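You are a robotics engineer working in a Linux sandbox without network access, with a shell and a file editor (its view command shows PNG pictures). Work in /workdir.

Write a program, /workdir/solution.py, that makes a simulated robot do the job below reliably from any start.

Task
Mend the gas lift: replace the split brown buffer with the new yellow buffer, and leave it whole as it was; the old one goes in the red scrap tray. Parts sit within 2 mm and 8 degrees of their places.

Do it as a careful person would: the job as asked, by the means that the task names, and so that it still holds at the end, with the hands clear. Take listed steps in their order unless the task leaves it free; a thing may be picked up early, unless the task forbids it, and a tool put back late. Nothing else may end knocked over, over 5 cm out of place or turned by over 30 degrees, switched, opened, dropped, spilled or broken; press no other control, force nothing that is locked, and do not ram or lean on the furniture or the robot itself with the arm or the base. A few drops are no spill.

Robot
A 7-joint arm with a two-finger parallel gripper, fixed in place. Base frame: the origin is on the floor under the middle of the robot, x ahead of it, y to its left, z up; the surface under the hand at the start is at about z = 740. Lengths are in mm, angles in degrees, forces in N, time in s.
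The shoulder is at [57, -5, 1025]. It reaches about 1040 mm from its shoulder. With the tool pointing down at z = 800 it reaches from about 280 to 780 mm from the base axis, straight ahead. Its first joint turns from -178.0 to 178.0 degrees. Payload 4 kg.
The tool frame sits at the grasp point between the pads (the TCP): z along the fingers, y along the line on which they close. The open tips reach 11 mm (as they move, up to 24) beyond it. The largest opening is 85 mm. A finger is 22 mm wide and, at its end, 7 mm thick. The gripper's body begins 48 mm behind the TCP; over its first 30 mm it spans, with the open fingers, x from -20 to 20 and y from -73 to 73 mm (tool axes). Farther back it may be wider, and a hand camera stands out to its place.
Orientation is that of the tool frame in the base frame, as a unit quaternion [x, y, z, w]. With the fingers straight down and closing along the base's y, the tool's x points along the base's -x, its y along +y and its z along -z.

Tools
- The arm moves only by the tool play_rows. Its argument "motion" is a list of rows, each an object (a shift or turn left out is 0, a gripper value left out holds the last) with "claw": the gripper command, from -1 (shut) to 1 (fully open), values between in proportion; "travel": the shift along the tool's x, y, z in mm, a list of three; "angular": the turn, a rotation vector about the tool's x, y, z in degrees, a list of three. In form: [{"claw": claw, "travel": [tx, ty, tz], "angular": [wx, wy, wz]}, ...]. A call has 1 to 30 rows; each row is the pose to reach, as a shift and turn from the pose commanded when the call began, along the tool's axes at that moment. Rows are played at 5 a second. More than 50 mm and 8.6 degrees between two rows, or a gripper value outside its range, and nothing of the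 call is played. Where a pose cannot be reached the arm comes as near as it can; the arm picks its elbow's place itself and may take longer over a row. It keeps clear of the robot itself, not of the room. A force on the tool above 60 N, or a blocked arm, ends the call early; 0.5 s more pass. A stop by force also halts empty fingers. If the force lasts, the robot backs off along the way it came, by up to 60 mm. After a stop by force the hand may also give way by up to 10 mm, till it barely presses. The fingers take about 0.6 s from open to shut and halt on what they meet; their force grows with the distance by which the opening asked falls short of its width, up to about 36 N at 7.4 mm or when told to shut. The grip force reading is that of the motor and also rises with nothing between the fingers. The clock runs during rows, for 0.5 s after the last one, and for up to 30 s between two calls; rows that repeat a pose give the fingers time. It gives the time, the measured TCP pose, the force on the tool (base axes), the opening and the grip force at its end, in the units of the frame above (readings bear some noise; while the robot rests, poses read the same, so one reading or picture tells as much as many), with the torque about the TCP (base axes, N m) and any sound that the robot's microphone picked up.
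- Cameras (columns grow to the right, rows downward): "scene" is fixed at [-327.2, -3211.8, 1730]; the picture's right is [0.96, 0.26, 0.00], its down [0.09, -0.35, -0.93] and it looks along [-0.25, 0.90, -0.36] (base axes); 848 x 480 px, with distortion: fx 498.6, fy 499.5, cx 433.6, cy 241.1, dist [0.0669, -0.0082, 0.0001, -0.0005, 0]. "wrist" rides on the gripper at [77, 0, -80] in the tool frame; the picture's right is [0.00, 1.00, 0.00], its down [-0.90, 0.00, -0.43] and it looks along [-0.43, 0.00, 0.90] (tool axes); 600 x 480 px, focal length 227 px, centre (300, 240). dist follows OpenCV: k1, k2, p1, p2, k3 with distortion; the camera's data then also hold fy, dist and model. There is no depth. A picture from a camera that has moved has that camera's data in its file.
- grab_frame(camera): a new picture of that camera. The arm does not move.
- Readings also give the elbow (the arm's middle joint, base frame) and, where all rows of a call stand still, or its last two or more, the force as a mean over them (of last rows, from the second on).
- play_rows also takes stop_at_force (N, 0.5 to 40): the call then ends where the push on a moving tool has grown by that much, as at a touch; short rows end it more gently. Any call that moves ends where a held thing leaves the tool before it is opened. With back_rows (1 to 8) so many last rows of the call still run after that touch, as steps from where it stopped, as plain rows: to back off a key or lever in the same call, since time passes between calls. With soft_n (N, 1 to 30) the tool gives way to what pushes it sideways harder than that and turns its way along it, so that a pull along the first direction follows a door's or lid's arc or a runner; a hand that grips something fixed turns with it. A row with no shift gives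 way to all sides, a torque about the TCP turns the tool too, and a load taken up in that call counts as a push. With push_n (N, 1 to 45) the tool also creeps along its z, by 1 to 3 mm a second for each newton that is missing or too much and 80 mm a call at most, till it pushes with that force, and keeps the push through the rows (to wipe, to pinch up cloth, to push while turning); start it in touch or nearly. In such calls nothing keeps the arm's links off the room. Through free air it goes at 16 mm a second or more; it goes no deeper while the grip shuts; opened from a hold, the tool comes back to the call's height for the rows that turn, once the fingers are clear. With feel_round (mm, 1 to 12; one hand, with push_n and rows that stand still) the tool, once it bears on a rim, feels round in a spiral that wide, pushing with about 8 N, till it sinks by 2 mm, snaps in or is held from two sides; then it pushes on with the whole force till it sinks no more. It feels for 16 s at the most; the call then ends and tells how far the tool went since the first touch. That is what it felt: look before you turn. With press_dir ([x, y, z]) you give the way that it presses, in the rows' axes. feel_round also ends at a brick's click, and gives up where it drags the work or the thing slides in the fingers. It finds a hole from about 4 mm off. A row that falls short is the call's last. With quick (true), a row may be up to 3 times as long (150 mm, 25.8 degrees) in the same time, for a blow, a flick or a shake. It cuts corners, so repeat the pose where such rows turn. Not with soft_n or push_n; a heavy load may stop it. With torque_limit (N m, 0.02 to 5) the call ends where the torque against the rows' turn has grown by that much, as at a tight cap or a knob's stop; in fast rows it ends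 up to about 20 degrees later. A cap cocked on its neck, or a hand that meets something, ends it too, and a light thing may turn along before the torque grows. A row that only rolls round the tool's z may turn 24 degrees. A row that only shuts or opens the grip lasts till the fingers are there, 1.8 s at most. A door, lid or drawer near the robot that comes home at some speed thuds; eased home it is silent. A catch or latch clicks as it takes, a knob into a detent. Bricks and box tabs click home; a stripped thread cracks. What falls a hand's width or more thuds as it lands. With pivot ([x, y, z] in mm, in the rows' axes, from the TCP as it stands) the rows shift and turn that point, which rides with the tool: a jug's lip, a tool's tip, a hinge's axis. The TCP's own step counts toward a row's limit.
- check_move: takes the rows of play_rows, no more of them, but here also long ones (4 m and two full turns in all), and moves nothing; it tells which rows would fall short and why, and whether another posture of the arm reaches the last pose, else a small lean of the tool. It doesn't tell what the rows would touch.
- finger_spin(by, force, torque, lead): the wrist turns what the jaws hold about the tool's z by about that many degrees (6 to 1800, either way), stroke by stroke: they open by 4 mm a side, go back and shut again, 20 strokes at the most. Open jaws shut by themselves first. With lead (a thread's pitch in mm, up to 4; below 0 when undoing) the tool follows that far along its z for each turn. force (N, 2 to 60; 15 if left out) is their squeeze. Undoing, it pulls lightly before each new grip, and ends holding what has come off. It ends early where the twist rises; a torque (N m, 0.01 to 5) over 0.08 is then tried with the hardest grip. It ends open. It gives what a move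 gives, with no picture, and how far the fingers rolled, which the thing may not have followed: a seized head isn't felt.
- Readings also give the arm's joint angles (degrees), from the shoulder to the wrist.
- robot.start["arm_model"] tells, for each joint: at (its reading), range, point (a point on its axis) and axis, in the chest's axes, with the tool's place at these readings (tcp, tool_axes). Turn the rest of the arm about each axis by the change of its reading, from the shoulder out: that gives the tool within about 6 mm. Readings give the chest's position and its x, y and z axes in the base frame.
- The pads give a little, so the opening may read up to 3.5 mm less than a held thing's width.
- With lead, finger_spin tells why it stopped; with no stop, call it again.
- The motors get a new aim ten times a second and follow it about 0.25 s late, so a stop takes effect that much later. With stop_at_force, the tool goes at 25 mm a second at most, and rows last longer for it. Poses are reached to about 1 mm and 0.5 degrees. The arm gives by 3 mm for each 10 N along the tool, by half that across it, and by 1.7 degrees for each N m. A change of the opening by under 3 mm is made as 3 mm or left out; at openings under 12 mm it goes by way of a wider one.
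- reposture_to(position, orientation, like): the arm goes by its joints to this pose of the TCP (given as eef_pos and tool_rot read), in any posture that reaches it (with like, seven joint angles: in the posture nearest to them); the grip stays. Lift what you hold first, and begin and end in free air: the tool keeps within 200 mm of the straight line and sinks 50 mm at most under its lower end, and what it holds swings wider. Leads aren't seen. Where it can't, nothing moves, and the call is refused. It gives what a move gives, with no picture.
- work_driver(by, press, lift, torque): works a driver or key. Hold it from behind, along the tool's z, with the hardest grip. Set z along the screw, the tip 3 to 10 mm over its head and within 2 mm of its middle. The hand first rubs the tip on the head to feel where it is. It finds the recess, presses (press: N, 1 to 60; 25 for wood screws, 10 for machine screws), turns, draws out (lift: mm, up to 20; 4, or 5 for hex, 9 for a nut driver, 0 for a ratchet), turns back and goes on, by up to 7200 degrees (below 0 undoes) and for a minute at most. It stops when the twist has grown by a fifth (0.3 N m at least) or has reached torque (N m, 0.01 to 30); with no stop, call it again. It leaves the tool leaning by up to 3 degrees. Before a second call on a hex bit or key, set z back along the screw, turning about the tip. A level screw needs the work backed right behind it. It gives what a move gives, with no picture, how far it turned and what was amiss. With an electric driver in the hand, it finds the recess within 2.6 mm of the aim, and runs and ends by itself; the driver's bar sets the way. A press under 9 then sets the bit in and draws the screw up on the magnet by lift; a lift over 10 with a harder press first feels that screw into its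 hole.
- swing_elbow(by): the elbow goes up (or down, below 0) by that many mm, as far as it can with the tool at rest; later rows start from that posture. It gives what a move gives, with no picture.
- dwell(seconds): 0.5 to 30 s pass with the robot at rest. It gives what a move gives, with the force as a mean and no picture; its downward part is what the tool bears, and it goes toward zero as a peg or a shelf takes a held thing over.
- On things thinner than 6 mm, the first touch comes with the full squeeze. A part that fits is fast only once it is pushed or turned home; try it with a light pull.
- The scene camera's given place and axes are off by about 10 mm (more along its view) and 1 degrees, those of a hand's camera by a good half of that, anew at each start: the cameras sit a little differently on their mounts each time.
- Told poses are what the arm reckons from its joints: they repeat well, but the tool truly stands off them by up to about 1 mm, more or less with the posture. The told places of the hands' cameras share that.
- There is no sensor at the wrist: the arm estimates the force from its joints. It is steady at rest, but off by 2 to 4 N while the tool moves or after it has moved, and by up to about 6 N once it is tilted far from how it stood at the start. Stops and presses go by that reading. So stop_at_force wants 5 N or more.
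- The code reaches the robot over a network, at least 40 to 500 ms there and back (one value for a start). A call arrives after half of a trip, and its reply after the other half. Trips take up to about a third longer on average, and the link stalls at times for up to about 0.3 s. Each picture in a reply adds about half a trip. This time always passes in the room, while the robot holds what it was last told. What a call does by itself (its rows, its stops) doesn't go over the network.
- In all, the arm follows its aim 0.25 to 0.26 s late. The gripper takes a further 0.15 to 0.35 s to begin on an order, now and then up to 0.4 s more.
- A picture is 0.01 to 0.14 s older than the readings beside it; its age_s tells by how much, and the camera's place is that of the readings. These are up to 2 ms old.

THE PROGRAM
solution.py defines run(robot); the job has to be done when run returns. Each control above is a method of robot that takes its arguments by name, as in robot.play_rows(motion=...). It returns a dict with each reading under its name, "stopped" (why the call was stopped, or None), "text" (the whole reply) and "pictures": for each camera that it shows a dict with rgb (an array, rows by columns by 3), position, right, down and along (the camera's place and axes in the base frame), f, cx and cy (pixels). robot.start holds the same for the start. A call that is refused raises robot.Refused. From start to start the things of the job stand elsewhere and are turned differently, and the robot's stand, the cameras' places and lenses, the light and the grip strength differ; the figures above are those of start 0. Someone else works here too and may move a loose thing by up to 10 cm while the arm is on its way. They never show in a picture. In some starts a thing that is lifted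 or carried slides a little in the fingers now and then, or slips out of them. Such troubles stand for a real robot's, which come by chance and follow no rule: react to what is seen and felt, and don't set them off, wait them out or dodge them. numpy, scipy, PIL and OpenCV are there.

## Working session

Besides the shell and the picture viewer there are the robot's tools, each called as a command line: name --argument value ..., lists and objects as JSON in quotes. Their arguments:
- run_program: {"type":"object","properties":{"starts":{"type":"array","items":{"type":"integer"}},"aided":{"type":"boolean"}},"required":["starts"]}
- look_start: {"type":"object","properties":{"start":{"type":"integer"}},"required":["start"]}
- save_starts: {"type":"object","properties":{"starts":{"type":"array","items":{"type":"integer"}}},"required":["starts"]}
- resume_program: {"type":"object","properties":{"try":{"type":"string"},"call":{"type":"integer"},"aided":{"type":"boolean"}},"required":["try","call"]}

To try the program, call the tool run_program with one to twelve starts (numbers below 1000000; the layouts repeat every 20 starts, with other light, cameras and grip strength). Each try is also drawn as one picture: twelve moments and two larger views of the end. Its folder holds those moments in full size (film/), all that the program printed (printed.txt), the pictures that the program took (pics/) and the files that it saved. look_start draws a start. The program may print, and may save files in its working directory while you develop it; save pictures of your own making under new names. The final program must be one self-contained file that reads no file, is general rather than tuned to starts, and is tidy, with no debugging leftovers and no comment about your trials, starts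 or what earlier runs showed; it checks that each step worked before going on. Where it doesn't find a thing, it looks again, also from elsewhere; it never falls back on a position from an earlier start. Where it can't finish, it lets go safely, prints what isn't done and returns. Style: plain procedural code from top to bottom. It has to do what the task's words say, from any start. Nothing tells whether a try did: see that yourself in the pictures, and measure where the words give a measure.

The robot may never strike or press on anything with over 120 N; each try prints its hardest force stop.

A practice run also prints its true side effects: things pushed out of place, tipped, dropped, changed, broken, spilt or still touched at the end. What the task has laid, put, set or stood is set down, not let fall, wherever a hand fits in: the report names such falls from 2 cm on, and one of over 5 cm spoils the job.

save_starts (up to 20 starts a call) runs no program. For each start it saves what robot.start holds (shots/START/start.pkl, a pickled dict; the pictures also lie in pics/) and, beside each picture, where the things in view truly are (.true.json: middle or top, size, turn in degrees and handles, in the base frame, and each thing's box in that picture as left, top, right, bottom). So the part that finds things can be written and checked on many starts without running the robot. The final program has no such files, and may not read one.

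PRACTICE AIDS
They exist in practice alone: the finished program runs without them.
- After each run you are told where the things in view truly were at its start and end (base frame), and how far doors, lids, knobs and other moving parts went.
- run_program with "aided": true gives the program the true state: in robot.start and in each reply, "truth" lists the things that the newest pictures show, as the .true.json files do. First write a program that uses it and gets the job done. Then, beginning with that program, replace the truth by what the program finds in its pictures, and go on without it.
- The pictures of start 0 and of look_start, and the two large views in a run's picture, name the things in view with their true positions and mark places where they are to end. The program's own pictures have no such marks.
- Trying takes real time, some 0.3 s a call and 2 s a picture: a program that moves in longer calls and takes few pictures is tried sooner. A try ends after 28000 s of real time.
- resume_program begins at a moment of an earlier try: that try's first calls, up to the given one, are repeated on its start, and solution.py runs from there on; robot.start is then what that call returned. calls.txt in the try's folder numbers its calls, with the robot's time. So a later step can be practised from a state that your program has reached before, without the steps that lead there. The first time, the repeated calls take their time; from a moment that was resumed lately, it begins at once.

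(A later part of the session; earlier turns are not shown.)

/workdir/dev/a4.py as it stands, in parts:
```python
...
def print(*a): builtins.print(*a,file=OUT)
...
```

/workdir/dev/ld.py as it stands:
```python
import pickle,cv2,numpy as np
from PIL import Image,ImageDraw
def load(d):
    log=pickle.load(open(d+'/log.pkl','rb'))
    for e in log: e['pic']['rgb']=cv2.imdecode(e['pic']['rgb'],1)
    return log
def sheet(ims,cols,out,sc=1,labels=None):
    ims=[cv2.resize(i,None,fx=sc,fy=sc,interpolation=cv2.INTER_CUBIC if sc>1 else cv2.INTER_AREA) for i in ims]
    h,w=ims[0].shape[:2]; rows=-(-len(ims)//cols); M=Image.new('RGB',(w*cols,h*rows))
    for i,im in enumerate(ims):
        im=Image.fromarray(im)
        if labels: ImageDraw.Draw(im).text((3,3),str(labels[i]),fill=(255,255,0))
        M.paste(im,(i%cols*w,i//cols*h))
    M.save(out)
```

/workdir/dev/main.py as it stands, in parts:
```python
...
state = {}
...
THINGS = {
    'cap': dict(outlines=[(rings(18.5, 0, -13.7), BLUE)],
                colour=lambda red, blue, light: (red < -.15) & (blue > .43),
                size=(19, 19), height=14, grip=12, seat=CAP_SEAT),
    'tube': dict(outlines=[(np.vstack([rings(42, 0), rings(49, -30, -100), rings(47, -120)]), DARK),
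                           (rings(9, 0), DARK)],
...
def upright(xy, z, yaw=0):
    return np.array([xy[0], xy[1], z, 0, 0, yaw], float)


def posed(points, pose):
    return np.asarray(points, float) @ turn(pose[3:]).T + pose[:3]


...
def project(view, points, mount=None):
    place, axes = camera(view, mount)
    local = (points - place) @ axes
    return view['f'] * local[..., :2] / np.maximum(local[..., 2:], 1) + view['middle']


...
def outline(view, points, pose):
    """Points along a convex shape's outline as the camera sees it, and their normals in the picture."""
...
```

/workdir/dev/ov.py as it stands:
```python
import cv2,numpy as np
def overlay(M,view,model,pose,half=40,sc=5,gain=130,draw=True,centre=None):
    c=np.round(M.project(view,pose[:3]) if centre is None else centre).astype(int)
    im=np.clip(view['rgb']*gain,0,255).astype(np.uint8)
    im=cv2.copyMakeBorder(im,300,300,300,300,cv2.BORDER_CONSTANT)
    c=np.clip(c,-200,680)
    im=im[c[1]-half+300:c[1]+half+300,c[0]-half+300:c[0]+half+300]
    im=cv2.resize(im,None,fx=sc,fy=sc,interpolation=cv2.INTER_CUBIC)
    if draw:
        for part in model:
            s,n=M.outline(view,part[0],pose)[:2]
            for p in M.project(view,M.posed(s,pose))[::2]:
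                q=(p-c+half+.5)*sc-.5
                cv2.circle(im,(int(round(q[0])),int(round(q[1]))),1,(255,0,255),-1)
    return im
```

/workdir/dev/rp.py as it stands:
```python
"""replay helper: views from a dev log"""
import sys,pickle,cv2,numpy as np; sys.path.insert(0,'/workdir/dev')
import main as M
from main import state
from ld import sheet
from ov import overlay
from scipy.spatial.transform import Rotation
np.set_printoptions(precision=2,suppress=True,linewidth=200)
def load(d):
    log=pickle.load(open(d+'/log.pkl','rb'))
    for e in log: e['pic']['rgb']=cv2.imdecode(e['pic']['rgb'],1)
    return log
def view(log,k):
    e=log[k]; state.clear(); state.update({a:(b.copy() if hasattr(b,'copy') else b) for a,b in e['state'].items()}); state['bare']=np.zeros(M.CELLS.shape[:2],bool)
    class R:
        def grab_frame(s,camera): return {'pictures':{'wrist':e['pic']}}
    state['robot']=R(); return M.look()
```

run_program --starts '[3,4]' --aided true

```text
start 3: the program ran to its end; ended at 346 s after 238 calls; force stops 0; side effects: none; picture: runs/018_start3/film.png
truly, at the start (base frame, mm): outer tube middle [606.0, 150.0, 852.0], turned -90.0 degrees; scrap top [726.0, 6.0, 744.0], turned -80.0 degrees
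truly, at the end (base frame, mm): yellow buffer middle [607.0, 150.0, 861.0], turned -163.0 degrees; ball cage middle [583.0, 267.0, 744.0], turned -88.0 degrees; bearing washer middle [573.0, 302.0, 765.0], turned -29.0 degrees; outer tube middle [421.0, 300.0, 800.0], turned -90.0 degrees; parking board middle [575.0, 366.0, 759.0], turned -90.0 degrees; leaflet middle [818.0, 492.0, 873.0], turned -95.0 degrees; red scrap tray middle [726.0, 6.0, 757.0], turned -80.0 degrees
!! Setback board does not stay in sight
!! Unfinished a washer is missing
Stopped because a washer is missing. Not done: put bearing back, put tube back, put cap back, press cap home.

start 4: the program ran to its end; ended at 448 s after 275 calls; force stops 0; side effects: none; picture: runs/018_start4/film.png
truly, at the start (base frame, mm): yellow buffer middle [683.0, -45.0, 751.0], turned -165.0 degrees; outer tube middle [706.0, 50.0, 852.0], turned -90.0 degrees; retaining cap middle [706.0, 50.0, 920.0], turned -90.0 degrees; scrap top [917.0, -81.0, 744.0], turned -75.0 degrees
truly, at the end (base frame, mm): bearing washer middle [661.0, -120.0, 741.0], turned -75.0 degrees; outer tube middle [521.0, 221.0, 800.0], turned -90.0 degrees; retaining cap middle [540.0, 40.0, 747.0], turned -90.0 degrees; split brown buffer middle [914.0, -81.0, 755.0], turned 175.0 degrees; scrap top [918.0, -81.0, 744.0], turned -75.0 degrees; red scrap tray middle [918.0, -81.0, 757.0], turned -75.0 degrees
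!! Unfinished ('washer',) does not go on
Stopped because ('washer',) does not go on. Not done: put bearing back, put tube back, put cap back, press cap home.
```

```bash
cd /workdir; grep -n "PIC 38" runs/018_start3/log.txt; awk '/PIC 36/,0' runs/018_start3/log.txt | cut -c1-190 | sed 's/thread_on_peg\/come_over_peg\//../'
```

```text
149:PIC 38 take_tube_off/thread_on_peg/thread
PIC 36 take_tube_off/thread_on_peg/thread
   > held_pose ('tube', [575.77, 300.7, 903.34], 'grasp', [0.0, -0.18, 24.23], [0.76])
   > recognise ('board', True, [575.33, 356.7, 754.0, 0.0, 0.0, 0.1], [0.62])
  take_tube_off/thread_on_peg/thread/move 145.9 [576.0, 301.8, 861.9] F [-0.8, 0.2, -2.0] w 48.8 g 33.4 stopped in row 13: the force on the tool changed by as much  
PIC 37 take_tube_off/thread_on_peg/thread
   > held_pose ('tube', [575.94, 300.82, 886.3], 'grasp', [0.01, -0.19, 24.23], [0.72])
  take_tube_off/thread_on_peg/thread/move 147.8 [575.7, 301.3, 883.7] F [0.9, -0.5, -2.5] w 48.8 g 33.4  
PIC 38 take_tube_off/thread_on_peg/thread
   > held_pose ('tube', [575.68, 300.32, 908.2], 'grasp', [0.0, -0.19, 24.23], [0.73])
   > recognise ('board', True, [575.25, 356.03, 754.0, 0.0, 0.0, 0.06], [0.62])
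  take_tube_off/thread_on_peg/thread/move 149.3 [575.9, 302.4, 878.6] F [0.9, -0.7, -2.2] w 48.8 g 33.4  
PIC 39 take_tube_off/thread_on_peg/thread
   > held_pose ('tube', [576.06, 301.39, 902.83], 'grasp', [0.01, -0.19, 24.23], [0.74])
   > recognise ('board', True, [575.27, 355.9, 754.0, 0.0, 0.0, 0.06], [0.61])
  take_tube_off/thread_on_peg/thread/move 150.8 [577.2, 302.1, 878.7] F [0.4, -0.3, -1.9] w 48.8 g 34.4  
PIC 40 take_tube_off/thread_on_peg/thread
   > held_pose ('tube', [576.83, 300.89, 902.94], 'grasp', [-0.0, -0.19, 24.23], [0.73])
   > recognise ('board', True, [575.08, 356.02, 754.0, 0.0, 0.0, 0.08], [0.61])
  take_tube_off/thread_on_peg/thread/move 152.2 [576.1, 302.4, 878.6] F [0.6, -0.2, -1.8] w 48.8 g 33.3  
PIC 41 take_tube_off/thread_on_peg/thread
   > held_pose ('tube', [576.29, 301.32, 902.91], 'grasp', [-0.01, -0.19, 24.23], [0.74])
   > recognise ('board', True, [575.51, 355.7, 754.0, 0.0, 0.0, 0.1], [0.61])
  take_tube_off/thread_on_peg/thread/move 153.7 [575.7, 301.4, 878.6] F [0.9, -0.1, -2.2] w 48.8 g 34.1  
PIC 42 take_tube_off/thread_on_peg/thread
   > held_pose ('tube', [575.75, 300.41, 902.91], 'grasp', [-0.01, -0.19, 24.23], [0.74])
   > recognise ('board', True, [575.22, 355.2, 754.0, 0.0, 0.0, 0.05], [0.62])
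  take_tube_off/thread_on_peg/thread/move 155.2 [576.9, 301.0, 878.7] F [0.8, -0.3, -2.3] w 48.8 g 33.5  
  take_tube_off/thread_on_peg/thread/move 158.4 [577.1, 301.5, 861.8] F [0.7, 0.4, -1.6] w 48.8 g 33.1 stopped in row 12: the force on the tool changed by as much  
PIC 43 take_tube_off/thread_on_peg/thread
   > held_pose ('tube', [577.0, 300.51, 886.3], 'grasp', [0.01, -0.21, 24.23], [0.72])
  take_tube_off/thread_on_peg/thread/move 160.3 [576.8, 301.2, 883.2] F [0.0, 0.2, -2.8] w 48.8 g 33.8  
PIC 44 take_tube_off/thread_on_peg/thread
   > held_pose ('tube', [576.64, 300.1, 907.62], 'grasp', [0.0, -0.19, 24.23], [0.75])
   > recognise ('board', True, [575.27, 354.52, 754.0, 0.0, 0.0, 0.08], [0.62])
  take_tube_off/thread_on_peg/thread/move 161.8 [574.2, 300.9, 878.5] F [-0.4, -0.6, -1.7] w 48.8 g 34.1  
PIC 45 take_tube_off/thread_on_peg/thread
   > held_pose ('tube', [573.96, 299.6, 902.93], 'grasp', [-0.0, -0.18, 24.23], [0.76])
   > recognise ('board', True, [575.18, 355.1, 754.0, 0.0, 0.0, 0.08], [0.62])
  take_tube_off/thread_on_peg/thread/move 163.3 [574.4, 301.9, 878.8] F [-0.6, -0.5, -1.8] w 48.8 g 33.4  
PIC 46 take_tube_off/thread_on_peg/thread
   > held_pose ('tube', [574.12, 300.28, 903.15], 'grasp', [-0.0, -0.18, 24.23], [0.75])
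   > recognise ('board', True, [575.1, 353.72, 754.0, 0.0, 0.0, 0.09], [0.62])
  take_tube_off/thread_on_peg/thread/move 164.8 [575.0, 299.4, 878.7] F [-0.4, 0.1, -2.2] w 48.8 g 33.3  
PIC 47 take_tube_off/thread_on_peg/thread
   > held_pose ('tube', [574.99, 298.2, 903.42], 'grasp', [-0.01, -0.19, 24.23], [0.77])
   > recognise ('board', True, [575.38, 355.38, 754.0, 0.0, 0.0, 0.09], [0.62])
  take_tube_off/thread_on_peg/thread/move 166.3 [574.5, 301.6, 877.8] F [0.0, -0.3, -2.3] w 48.8 g 33.8  
PIC 48 take_tube_off/thread_on_peg/thread
   > held_pose ('tube', [574.54, 300.62, 902.2], 'grasp', [0.0, -0.19, 24.23], [0.75])
   > recognise ('board', True, [575.44, 355.79, 754.0, 0.0, 0.0, 0.1], [0.62])
  take_tube_off/thread_on_peg/thread/move 170.0 [574.5, 302.0, 861.9] F [0.1, 0.3, -1.5] w 48.8 g 33.7 stopped in row 12: the force on the tool changed by as much  
PIC 49 take_tube_off/thread_on_peg/thread
   > held_pose ('tube', [574.42, 301.11, 886.32], 'grasp', [0.01, -0.19, 24.23], [0.75])
  take_tube_off/thread_on_peg/thread/move 171.8 [574.4, 301.7, 882.5] F [-0.6, 0.2, -2.5] w 48.8 g 33.7  
PIC 50 take_tube_off/thread_on_peg/thread
   > held_pose ('tube', [574.36, 300.59, 906.74], 'grasp', [0.0, -0.18, 24.23], [0.78])
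   > recognise ('board', True, [575.22, 355.73, 754.0, 0.0, 0.0, 0.09], [0.62])
  take_tube_off/thread_on_peg/thread/move 173.3 [575.2, 304.4, 879.2] F [0.4, 0.4, -1.6] w 48.8 g 33.4  
PIC 51 take_tube_off/thread_on_peg/thread
   > held_pose ('tube', [575.33, 302.8, 903.42], 'grasp', [-0.01, -0.19, 24.23], [0.77])
   > recognise ('board', True, [575.34, 356.39, 754.0, 0.0, 0.0, 0.1], [0.61])
  take_tube_off/thread_on_peg/thread/move 174.8 [575.8, 305.2, 878.2] F [0.5, 0.2, -1.2] w 48.8 g 34.0  
PIC 52 take_tube_off/thread_on_peg/thread
   > held_pose ('tube', [575.57, 303.79, 902.54], 'grasp', [-0.0, -0.18, 24.23], [0.75])
   > recognise ('board', True, [575.39, 356.84, 754.0, 0.0, 0.0, 0.12], [0.6])
  take_tube_off/thread_on_peg/thread/move 179.0 [575.4, 304.5, 850.1] F [0.6, -0.1, 0.8] w 48.8 g 33.6  
PIC 53 take_tube_off/thread_on_peg/thread
   > held_pose ('tube', [575.53, 303.63, 874.4], 'grasp', [0.01, -0.19, 24.23], [0.72])
  take_tube_off/thread_on_peg/thread/release/set_fingers 180.9 [575.4, 304.6, 848.9] F [0.0, -0.4, 1.2] w 67.6 g 0.0  {'heard': 'thud'}
  take_tube_off 182.8 [575.5, 304.6, 849.0] F [0.1, -0.5, 1.1] w 67.6 g 0.0  
  park_tube/fetch/set_fingers 183.8 [575.5, 304.6, 849.1] F [0.1, -0.4, 1.1] w 67.6 g 0.1  
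   > clear_yaw ([575.5, 301.84, 850.0], -90)
  park_tube/fetch/come_over/travel/move 185.8 [575.2, 303.9, 974.9] F [0.4, 0.4, 0.2] w 67.6 g 0.0  
  park_tube/fetch/come_over/travel/move 186.8 [576.1, 302.6, 974.7] F [0.1, -0.1, 0.5] w 67.6 g 0.0  
PIC 54 park_tube/fetch/come_over
   > recognise ('tube', True, [575.52, 303.68, 874.0, 0.0, 0.0, 0.0], [0.31, 0.09, 0.47, 0.13, 0.28, 0.68, 0.12])
   > clear_yaw ([575.52, 303.68, 850.0], -90)
  park_tube/fetch/come_over/move 188.8 [575.7, 304.7, 920.2] F [0.7, 0.3, -0.1] w 67.6 g 0.1  
PIC 55 park_tube/fetch/come_over
   > recognise ('tube', True, [575.44, 303.78, 874.0, 0.0, 0.0, 0.0], [0.27, 0.35, 0.22, 0.75])
  park_tube/fetch/take/move 193.0 [575.3, 304.7, 849.2] F [-0.3, 0.1, 0.5] w 67.6 g 0.1  
  park_tube/fetch/take/set_fingers 194.9 [575.2, 304.7, 849.7] F [0.1, 0.0, 0.5] w 48.8 g 33.8  
PIC 56 park_tube/fetch/take
   > take ('tube', 'grasp', [0.09, -0.3, 24.06], 'vs', [0.36, 0.34, 24.06], [0.71])
   > free_spot [420.0, 300.0]
  park_tube/park/carry/travel/move 196.7 [574.7, 304.7, 889.4] F [1.5, -0.6, -2.7] w 48.8 g 33.9  
  park_tube/park/carry/travel/move 198.7 [419.9, 300.3, 890.5] F [0.8, -0.7, -2.0] w 48.8 g 33.9  
  park_tube/park/set_down/move 199.9 [420.7, 300.0, 851.8] F [0.3, 1.2, -2.1] w 48.8 g 33.1  
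  park_tube/park/set_down/move 202.8 [420.8, 300.0, 836.0] F [0.0, 0.3, -1.4] w 48.8 g 33.5 stopped in row 11: the force on the tool changed by as much  
  park_tube/park/set_down/release/set_fingers 204.2 [420.9, 300.1, 836.1] F [0.0, 0.2, 1.3] w 67.6 g 0.0  
  park_tube/park/move 205.6 [420.0, 299.7, 915.6] F [1.0, 0.0, 0.5] w 67.6 g 0.1  
PIC 57 park_tube/park
   > recognise ('tube', True, [420.71, 299.4, 860.0, 0.0, 0.0, 0.0], [0.74, 0.12, 0.3, 0.13])
  take_bearing_off/pile_on_lift/look_at_lift/travel/move 207.5 [420.2, 300.1, 975.2] F [0.5, -0.3, -0.3] w 67.6 g 0.1  
  take_bearing_off/pile_on_lift/look_at_lift/travel/move 209.9 [605.9, 148.2, 974.7] F [0.3, 0.7, 0.3] w 42.4 g 0.1  
  take_bearing_off/pile_on_lift/look_at_lift/move 210.9 [606.0, 149.6, 959.6] F [0.8, -0.7, 0.8] w 42.4 g 0.0  
PIC 58 take_bearing_off/pile_on_lift/look_at_lift
   > pile_at (('washer', 'cage'), [-0.12, -0.24], [0.61, 0.75, 0.74, 0.62, 0.84])
  take_bearing_off/take/move 214.2 [605.9, 150.2, 914.1] F [-0.3, -0.7, 0.9] w 42.4 g 0.0  
  take_bearing_off/take/set_fingers 216.4 [605.8, 150.2, 914.3] F [0.0, -0.7, 1.1] w 23.6 g 34.2  
PIC 59 take_bearing_off/take
   > take (('washer', 'cage'), 'grasp', [0.06, -0.27, -7.64], 'vs', [0.13, -0.26, -7.64], [0.64])
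  take_bearing_off/move 218.7 [605.5, 150.3, 953.0] F [0.4, 0.1, 0.9] w 23.6 g 33.5  
  ..come_over/carry/travel/move 219.7 [605.5, 150.4, 963.6] F [1.0, 0.1, -1.0] w 23.6 g 33.8  
  ..come_over/carry/travel/move 222.6 [576.3, 355.4, 964.9] F [0.3, -0.6, 2.3] w 23.6 g 34.0  
PIC 60 take_bearing_off/park_pile/..come_over
   > recognise ('board', True, [574.31, 356.25, 754.0, 0.0, 0.0, -0.19], [0.71])
  take_bearing_off/park_pile/..come_over/move 225.7 [573.6, 358.8, 817.3] F [0.4, -0.1, 0.6] w 23.6 g 33.8  
PIC 61 take_bearing_off/park_pile/..come_over
   > recognise ('board', True, [574.8, 379.12, 754.0, 0.0, 0.0, -0.3], [0.44, 0.51, 0.31])
  ..come_over/carry/travel/move 227.8 [574.9, 379.7, 817.3] F [-0.2, 0.4, -0.7] w 23.6 g 33.8  
PIC 62 take_bearing_off/park_pile/..come_over
   > recognise ('board', False, [574.8, 379.12, 754.0, 0.0, 0.0, -0.3], [0.39, 0.43, 0.22])
  ..come_over/search_for/travel/move 231.1 [574.8, 379.7, 1070.0] F [0.6, 0.5, -1.4] w 23.6 g 33.5  
  ..come_over/search_for/travel/move 232.7 [574.8, 288.9, 1069.8] F [1.0, 0.6, 0.7] w 23.6 g 33.1  
PIC 63 take_bearing_off/park_pile/..come_over/search_for
   > recognise ('board', True, [574.04, 379.95, 754.0, 0.0, 0.0, -0.22], [0.71])
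  ..come_over/carry/travel/move 235.0 [574.3, 380.9, 1070.6] F [0.8, -0.7, 0.4] w 23.6 g 34.3  
  ..come_over/carry/travel/move 237.7 [574.2, 380.6, 817.0] F [-0.1, -0.3, -0.6] w 23.6 g 33.9  
PIC 64 take_bearing_off/park_pile/..come_over
   > recognise ('board', False, [574.04, 379.95, 754.0, 0.0, 0.0, -0.22], [0.38, 0.39, 0.21])
  ..come_over/search_for/travel/move 240.8 [574.6, 381.1, 1070.3] F [0.5, 0.5, 0.2] w 23.6 g 33.5  
  ..come_over/search_for/travel/move 242.5 [573.7, 289.6, 1070.4] F [0.7, 0.3, 1.2] w 23.6 g 34.0  
PIC 65 take_bearing_off/park_pile/..come_over/search_for
   > recognise ('board', True, [574.28, 380.43, 754.0, 0.0, 0.0, -0.18], [0.71])
  ..come_over/carry/travel/move 244.8 [573.4, 381.4, 1070.1] F [0.7, 0.0, -0.3] w 23.6 g 33.1  
  ..come_over/carry/travel/move 247.6 [573.9, 381.6, 817.9] F [0.2, 0.1, 0.5] w 23.6 g 33.2  
PIC 66 take_bearing_off/park_pile/..come_over
   > recognise ('board', False, [574.28, 380.43, 754.0, 0.0, 0.0, -0.18], [0.4, 0.42, 0.21])
  ..come_over/search_for/travel/move 250.7 [573.6, 381.0, 1070.2] F [0.0, 1.0, -0.2] w 23.6 g 33.8  
  ..come_over/search_for/travel/move 252.3 [574.3, 291.1, 1070.2] F [1.2, 0.3, 0.3] w 23.6 g 34.0  
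PIC 67 take_bearing_off/park_pile/..come_over/search_for
   > recognise ('board', True, [574.37, 381.9, 754.0, 0.0, 0.0, -0.21], [0.7])
  ..come_over/carry/travel/move 254.5 [574.4, 382.8, 1069.0] F [1.5, -0.2, -0.6] w 23.6 g 34.3  
  ..come_over/carry/travel/move 257.2 [574.5, 382.5, 818.2] F [1.4, -0.9, 0.1] w 23.6 g 33.5  
PIC 68 take_bearing_off/park_pile/..come_over
   > recognise ('board', False, [574.37, 381.9, 754.0, 0.0, 0.0, -0.21], [0.39, 0.41, 0.22])
  ..come_over/search_for/travel/move 260.6 [574.3, 383.2, 1070.6] F [-0.3, -0.3, -0.3] w 23.6 g 34.1  
  ..come_over/search_for/travel/move 262.2 [574.7, 290.8, 1069.9] F [0.1, -0.8, 0.0] w 23.6 g 33.4  
PIC 69 take_bearing_off/park_pile/..come_over/search_for
   > recognise ('board', True, [574.08, 384.32, 754.0, 0.0, 0.0, -0.19], [0.7])
!! Setback board does not stay in sight
  take_bearing_off/pile_on_lift/look_at_lift/travel/move 264.5 [606.3, 149.4, 1070.0] F [1.0, 1.7, 0.2] w 41.6 g 0.0  {'heard': 'thud'}
  take_bearing_off/pile_on_lift/look_at_lift/travel/move 266.1 [605.8, 150.2, 974.9] F [1.3, 0.5, 0.9] w 41.6 g 0.0  
  take_bearing_off/pile_on_lift/look_at_lift/move 267.2 [605.9, 148.6, 960.2] F [-0.1, -0.5, 0.3] w 42.0 g 0.0  
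PIC 70 take_bearing_off/pile_on_lift/look_at_lift
   > pile_at ((), None, [0.24, 0.1, 0.22, 0.1, 0.15])
  scrap_old_buffer/fetch/look_at_lift/travel/move 268.7 [606.2, 148.7, 974.9] F [1.2, 1.1, 0.0] w 41.6 g 0.0  
  scrap_old_buffer/fetch/look_at_lift/travel/move 269.8 [606.2, 148.6, 974.8] F [1.2, 1.0, 0.1] w 41.6 g 0.1  
  scrap_old_buffer/fetch/look_at_lift/move 270.9 [605.4, 150.1, 960.2] F [0.6, -0.8, 0.9] w 42.0 g 0.1  
PIC 71 scrap_old_buffer/fetch/look_at_lift
   > on_lift ('old buffer', [-0.29, 0.0, 871.43], [0.83])
  scrap_old_buffer/fetch/take/move 275.6 [606.0, 150.0, 878.8] F [2.2, -0.1, 0.9] w 41.6 g 0.0  
  scrap_old_buffer/fetch/take/set_fingers 277.4 [606.0, 150.1, 878.9] F [2.2, -0.1, 1.0] w 23.9 g 34.0  
PIC 72 scrap_old_buffer/fetch/take
   > take ('old buffer', 'grasp', [-0.0, 1.04, -7.06], 'vs', [-0.09, 0.1, -7.06], [0.41])
  scrap_old_buffer/move 280.4 [605.8, 149.4, 969.7] F [0.4, -0.4, 0.7] w 23.9 g 33.7  
PIC 73 scrap_old_buffer
   > held_pose ('old buffer', [605.69, 149.14, 962.41], 'grasp', [-0.04, 0.43, -7.06], [0.77])
   > clear_yaw ([725.23, 5.12, 773.06], -90)
  scrap_old_buffer/come_over/carry/travel/move 283.9 [725.7, 6.7, 970.4] F [0.6, -0.4, 0.0] w 23.9 g 33.7  
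PIC 74 scrap_old_buffer/come_over
   > recognise ('tray', True, [725.48, 4.98, 775.0, 0.0, 0.0, 9.7], [0.89])
   > clear_yaw ([725.48, 4.98, 773.06], -90)
  scrap_old_buffer/come_over/move 285.9 [725.6, 6.0, 853.5] F [0.5, -0.3, -0.4] w 23.9 g 34.0  
PIC 75 scrap_old_buffer/come_over
   > recognise ('tray', True, [725.77, 5.08, 775.0, 0.0, 0.0, 9.67], [0.69])
   > clear_yaw ([725.77, 5.08, 773.06], -90)
  scrap_old_buffer/move 288.2 [725.6, 5.1, 853.0] F [0.5, -0.2, -0.4] w 23.9 g 33.5  
  scrap_old_buffer/set_down/move 289.7 [725.3, 5.2, 789.3] F [0.0, -1.0, 0.1] w 23.9 g 33.9  
  scrap_old_buffer/set_down/move 293.1 [726.0, 5.1, 772.8] F [0.2, 0.3, 1.1] w 23.9 g 33.9 stopped in row 12: the force on the tool changed by as much  
  scrap_old_buffer/set_down/release/set_fingers 294.6 [726.1, 5.1, 772.8] F [0.4, 0.2, 0.7] w 42.0 g 0.0  
  scrap_old_buffer/move 296.2 [725.4, 5.2, 854.2] F [1.7, 0.2, 1.4] w 41.6 g 0.1  
PIC 76 scrap_old_buffer
  fit_new_buffer/put_on_lift/fetch/set_fingers 297.7 [725.4, 5.2, 853.8] F [1.7, 0.1, 1.4] w 41.6 g 0.0  
   > clear_yaw ([687.18, 189.95, 769.0], -165)
  fit_new_buffer/put_on_lift/fetch/come_over/travel/move 299.5 [725.4, 5.2, 975.2] F [0.0, -0.5, 0.5] w 42.0 g 0.0  
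  fit_new_buffer/put_on_lift/fetch/come_over/travel/move 303.7 [688.0, 190.0, 974.7] F [0.8, -0.4, 0.5] w 42.0 g 0.0  
PIC 77 fit_new_buffer/put_on_lift/fetch/come_over
   > recognise ('new buffer', True, [687.18, 189.97, 762.0, 0.0, 0.0, 0.0], [0.93, 0.82])
   > clear_yaw ([687.18, 189.97, 769.0], -165)
  fit_new_buffer/put_on_lift/fetch/come_over/move 306.3 [686.6, 191.5, 807.1] F [0.6, -0.7, -0.1] w 41.6 g 0.1  
PIC 78 fit_new_buffer/put_on_lift/fetch/come_over
   > recognise ('new buffer', True, [687.91, 189.85, 762.0, 0.0, 0.0, 0.0], [0.92, 0.39])
  fit_new_buffer/put_on_lift/fetch/take/move 309.3 [688.5, 191.0, 768.7] F [-0.2, -0.8, 1.0] w 42.0 g 0.1  
  fit_new_buffer/put_on_lift/fetch/take/set_fingers 311.3 [688.3, 191.0, 768.7] F [-0.1, -0.8, 1.3] w 23.2 g 33.7  
PIC 79 fit_new_buffer/put_on_lift/fetch/take
   > take ('new buffer', 'grasp', [-0.22, -0.16, -6.87], 'vs', [-0.07, -0.22, -6.87], [0.7])
  fit_new_buffer/put_on_lift/thread_on_lift/carry/travel/move 314.0 [687.8, 190.9, 969.3] F [0.0, -1.1, -0.1] w 23.2 g 33.8  
  fit_new_buffer/put_on_lift/thread_on_lift/carry/travel/move 318.3 [605.8, 148.9, 969.6] F [-0.1, 0.3, 0.2] w 23.2 g 33.9  
PIC 80 fit_new_buffer/put_on_lift/thread_on_lift/thread
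   > held_pose ('new buffer', [605.88, 147.81, 962.79], 'grasp', [0.08, -0.21, -6.87], [0.78])
  fit_new_buffer/put_on_lift/thread_on_lift/thread/move 319.8 [606.5, 150.5, 957.2] F [-0.3, 0.6, 0.5] w 23.2 g 34.0  
PIC 81 fit_new_buffer/put_on_lift/thread_on_lift/thread
   > held_pose ('new buffer', [605.99, 148.74, 950.07], 'grasp', [0.05, -0.2, -6.87], [0.77])
  fit_new_buffer/put_on_lift/thread_on_lift/thread/move 323.4 [606.3, 150.3, 899.1] F [1.0, 1.1, 0.1] w 23.2 g 33.6  
  fit_new_buffer/put_on_lift/thread_on_lift/thread/move 326.4 [606.4, 150.3, 878.8] F [0.0, -0.9, 2.1] w 23.2 g 34.0  
PIC 82 fit_new_buffer/put_on_lift/thread_on_lift/thread
   > held_pose ('new buffer', [606.42, 149.25, 871.85], 'grasp', [0.05, -0.2, -6.87], [0.37, 0.38])
  fit_new_buffer/put_on_lift/thread_on_lift/thread/release/set_fingers 328.4 [606.3, 150.7, 877.5] F [0.9, -0.9, 0.5] w 42.4 g 0.1  
  fit_new_buffer/put_on_lift/look_at_lift/travel/move 330.1 [606.5, 150.7, 975.7] F [0.2, -0.6, -0.2] w 42.4 g 0.1  
  fit_new_buffer/put_on_lift/look_at_lift/travel/move 331.1 [606.0, 148.6, 975.4] F [-0.1, -0.8, -0.2] w 42.4 g 0.0  
  fit_new_buffer/put_on_lift/look_at_lift/move 332.1 [605.8, 148.8, 959.9] F [0.7, 0.2, 1.1] w 42.4 g 0.0  
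PIC 83 fit_new_buffer/put_on_lift/look_at_lift
   > on_lift ('new buffer', [0.38, 0.0, 872.06], [0.83])
  put_bearing_back/pile_on_lift/look_at_lift/travel/move 333.7 [605.7, 148.8, 974.8] F [0.3, 1.1, 0.9] w 42.4 g 0.1  
  put_bearing_back/pile_on_lift/look_at_lift/travel/move 334.7 [606.0, 149.9, 975.8] F [-0.5, 0.8, 0.8] w 42.4 g 0.1  
  put_bearing_back/pile_on_lift/look_at_lift/move 335.6 [605.6, 148.3, 959.6] F [0.5, 0.5, 0.4] w 42.4 g 0.1  
PIC 84 put_bearing_back/pile_on_lift/look_at_lift
   > pile_at ((), None, [0.12, 0.07, 0.17, 0.08, 0.12])
  put_bearing_back/come_over_peg/come_over/travel/move 337.1 [605.3, 148.6, 974.9] F [0.5, -0.3, -1.2] w 42.4 g 0.0  
  put_bearing_back/come_over_peg/come_over/travel/move 339.4 [573.7, 329.3, 974.7] F [1.1, -0.7, -1.0] w 42.4 g 0.0  
PIC 85 put_bearing_back/come_over_peg/come_over
   > recognise ('board', True, [574.48, 386.31, 754.0, 0.0, 0.0, -0.21], [0.68])
  put_bearing_back/come_over_peg/come_over/move 341.9 [574.8, 332.3, 821.0] F [0.5, -0.4, 0.8] w 42.4 g 0.0  
PIC 86 put_bearing_back/come_over_peg/come_over
   > recognise ('board', True, [574.87, 387.72, 754.0, 0.0, 0.0, -0.21], [0.65])
   > pile_at ((), None, [0.14, 0.07, 0.16, 0.08, 0.15])
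!! Unfinished a washer is missing
  let_go_safely/back_off/set_fingers 343.9 [574.9, 332.3, 821.5] F [0.5, -0.4, 0.7] w 57.2 g 0.0  
  let_go_safely/back_off/move 346.0 [574.6, 332.1, 975.1] F [-0.1, 0.2, -0.9] w 57.2 g 0.1  
cpu 5.535331383
```

```bash
cd /workdir/dev; cat > t2.py <<'E'
from rp import *
log=load('../runs/018_start3')
for e in log[2:4]+log[16:18]:
    print(e['tag'],[ (t['name'],t.get('middle'),t.get('size')) for t in (e['truth'] or []) if 'board' in t['name']])
ims=[];lab=[]
for k in (2,3,16,17,60,61,63,64,85):
    v=view(log,k)
    if k<10: state['mount']=log[12]['state']['mount']
    p=M.upright((575,365.2),754)
    im=np.clip(v['rgb']*150,0,255).astype(np.uint8)
    s,n=M.outline(v,M.THINGS['board']['outlines'][0][0],p)
    for q in M.project(v,M.posed(s,p)): cv2.circle(im,(int(round(q[0])),int(round(q[1]))),1,(255,0,255),-1)
    ims.append(im);lab.append(str(k))
sheet(ims,3,'/tmp/a.png',1,lab)
E
python t2.py; grep -n "board" ../runs/018_start3/log.txt | head -12
```

```text
survey [('parking board', None, [170.0, 56.0, 38.0])]
survey [('parking board', None, [170.0, 56.0, 38.0])]
take_tube_off/thread_on_peg/come_over_peg/come_over [('parking board', None, [170.0, 56.0, 38.0])]
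take_tube_off/thread_on_peg/come_over_peg/come_over [('parking board', None, [170.0, 56.0, 38.0])]
27:   > recognise ('board', False, None, [])
28:   > recognise ('board', False, None, [])
29:   > recognise ('board', True, [574.48, 360.21, 754.0, 0.0, 0.0, 0.12], [0.54, 0.28])
68:   > recognise ('board', True, [575.03, 355.12, 754.0, 0.0, 0.0, 0.14], [0.71])
71:   > recognise ('board', True, [575.41, 356.08, 754.0, 0.0, 0.0, 0.09], [0.64])
74:   > recognise ('board', True, [575.39, 357.38, 754.0, 0.0, 0.0, 0.09], [0.65])
78:   > recognise ('board', True, [575.2, 356.9, 754.0, 0.0, 0.0, 0.11], [0.62])
82:   > recognise ('board', True, [575.23, 357.63, 754.0, 0.0, 0.0, 0.08], [0.61])
86:   > recognise ('board', True, [575.23, 357.18, 754.0, 0.0, 0.0, 0.09], [0.61])
93:   > recognise ('board', True, [575.34, 356.05, 754.0, 0.0, 0.0, 0.07], [0.62])
97:   > recognise ('board', True, [575.02, 355.53, 754.0, 0.0, 0.0, 0.1], [0.61])
101:   > recognise ('board', True, [575.04, 354.47, 754.0, 0.0, 0.0, 0.07], [0.6])
```

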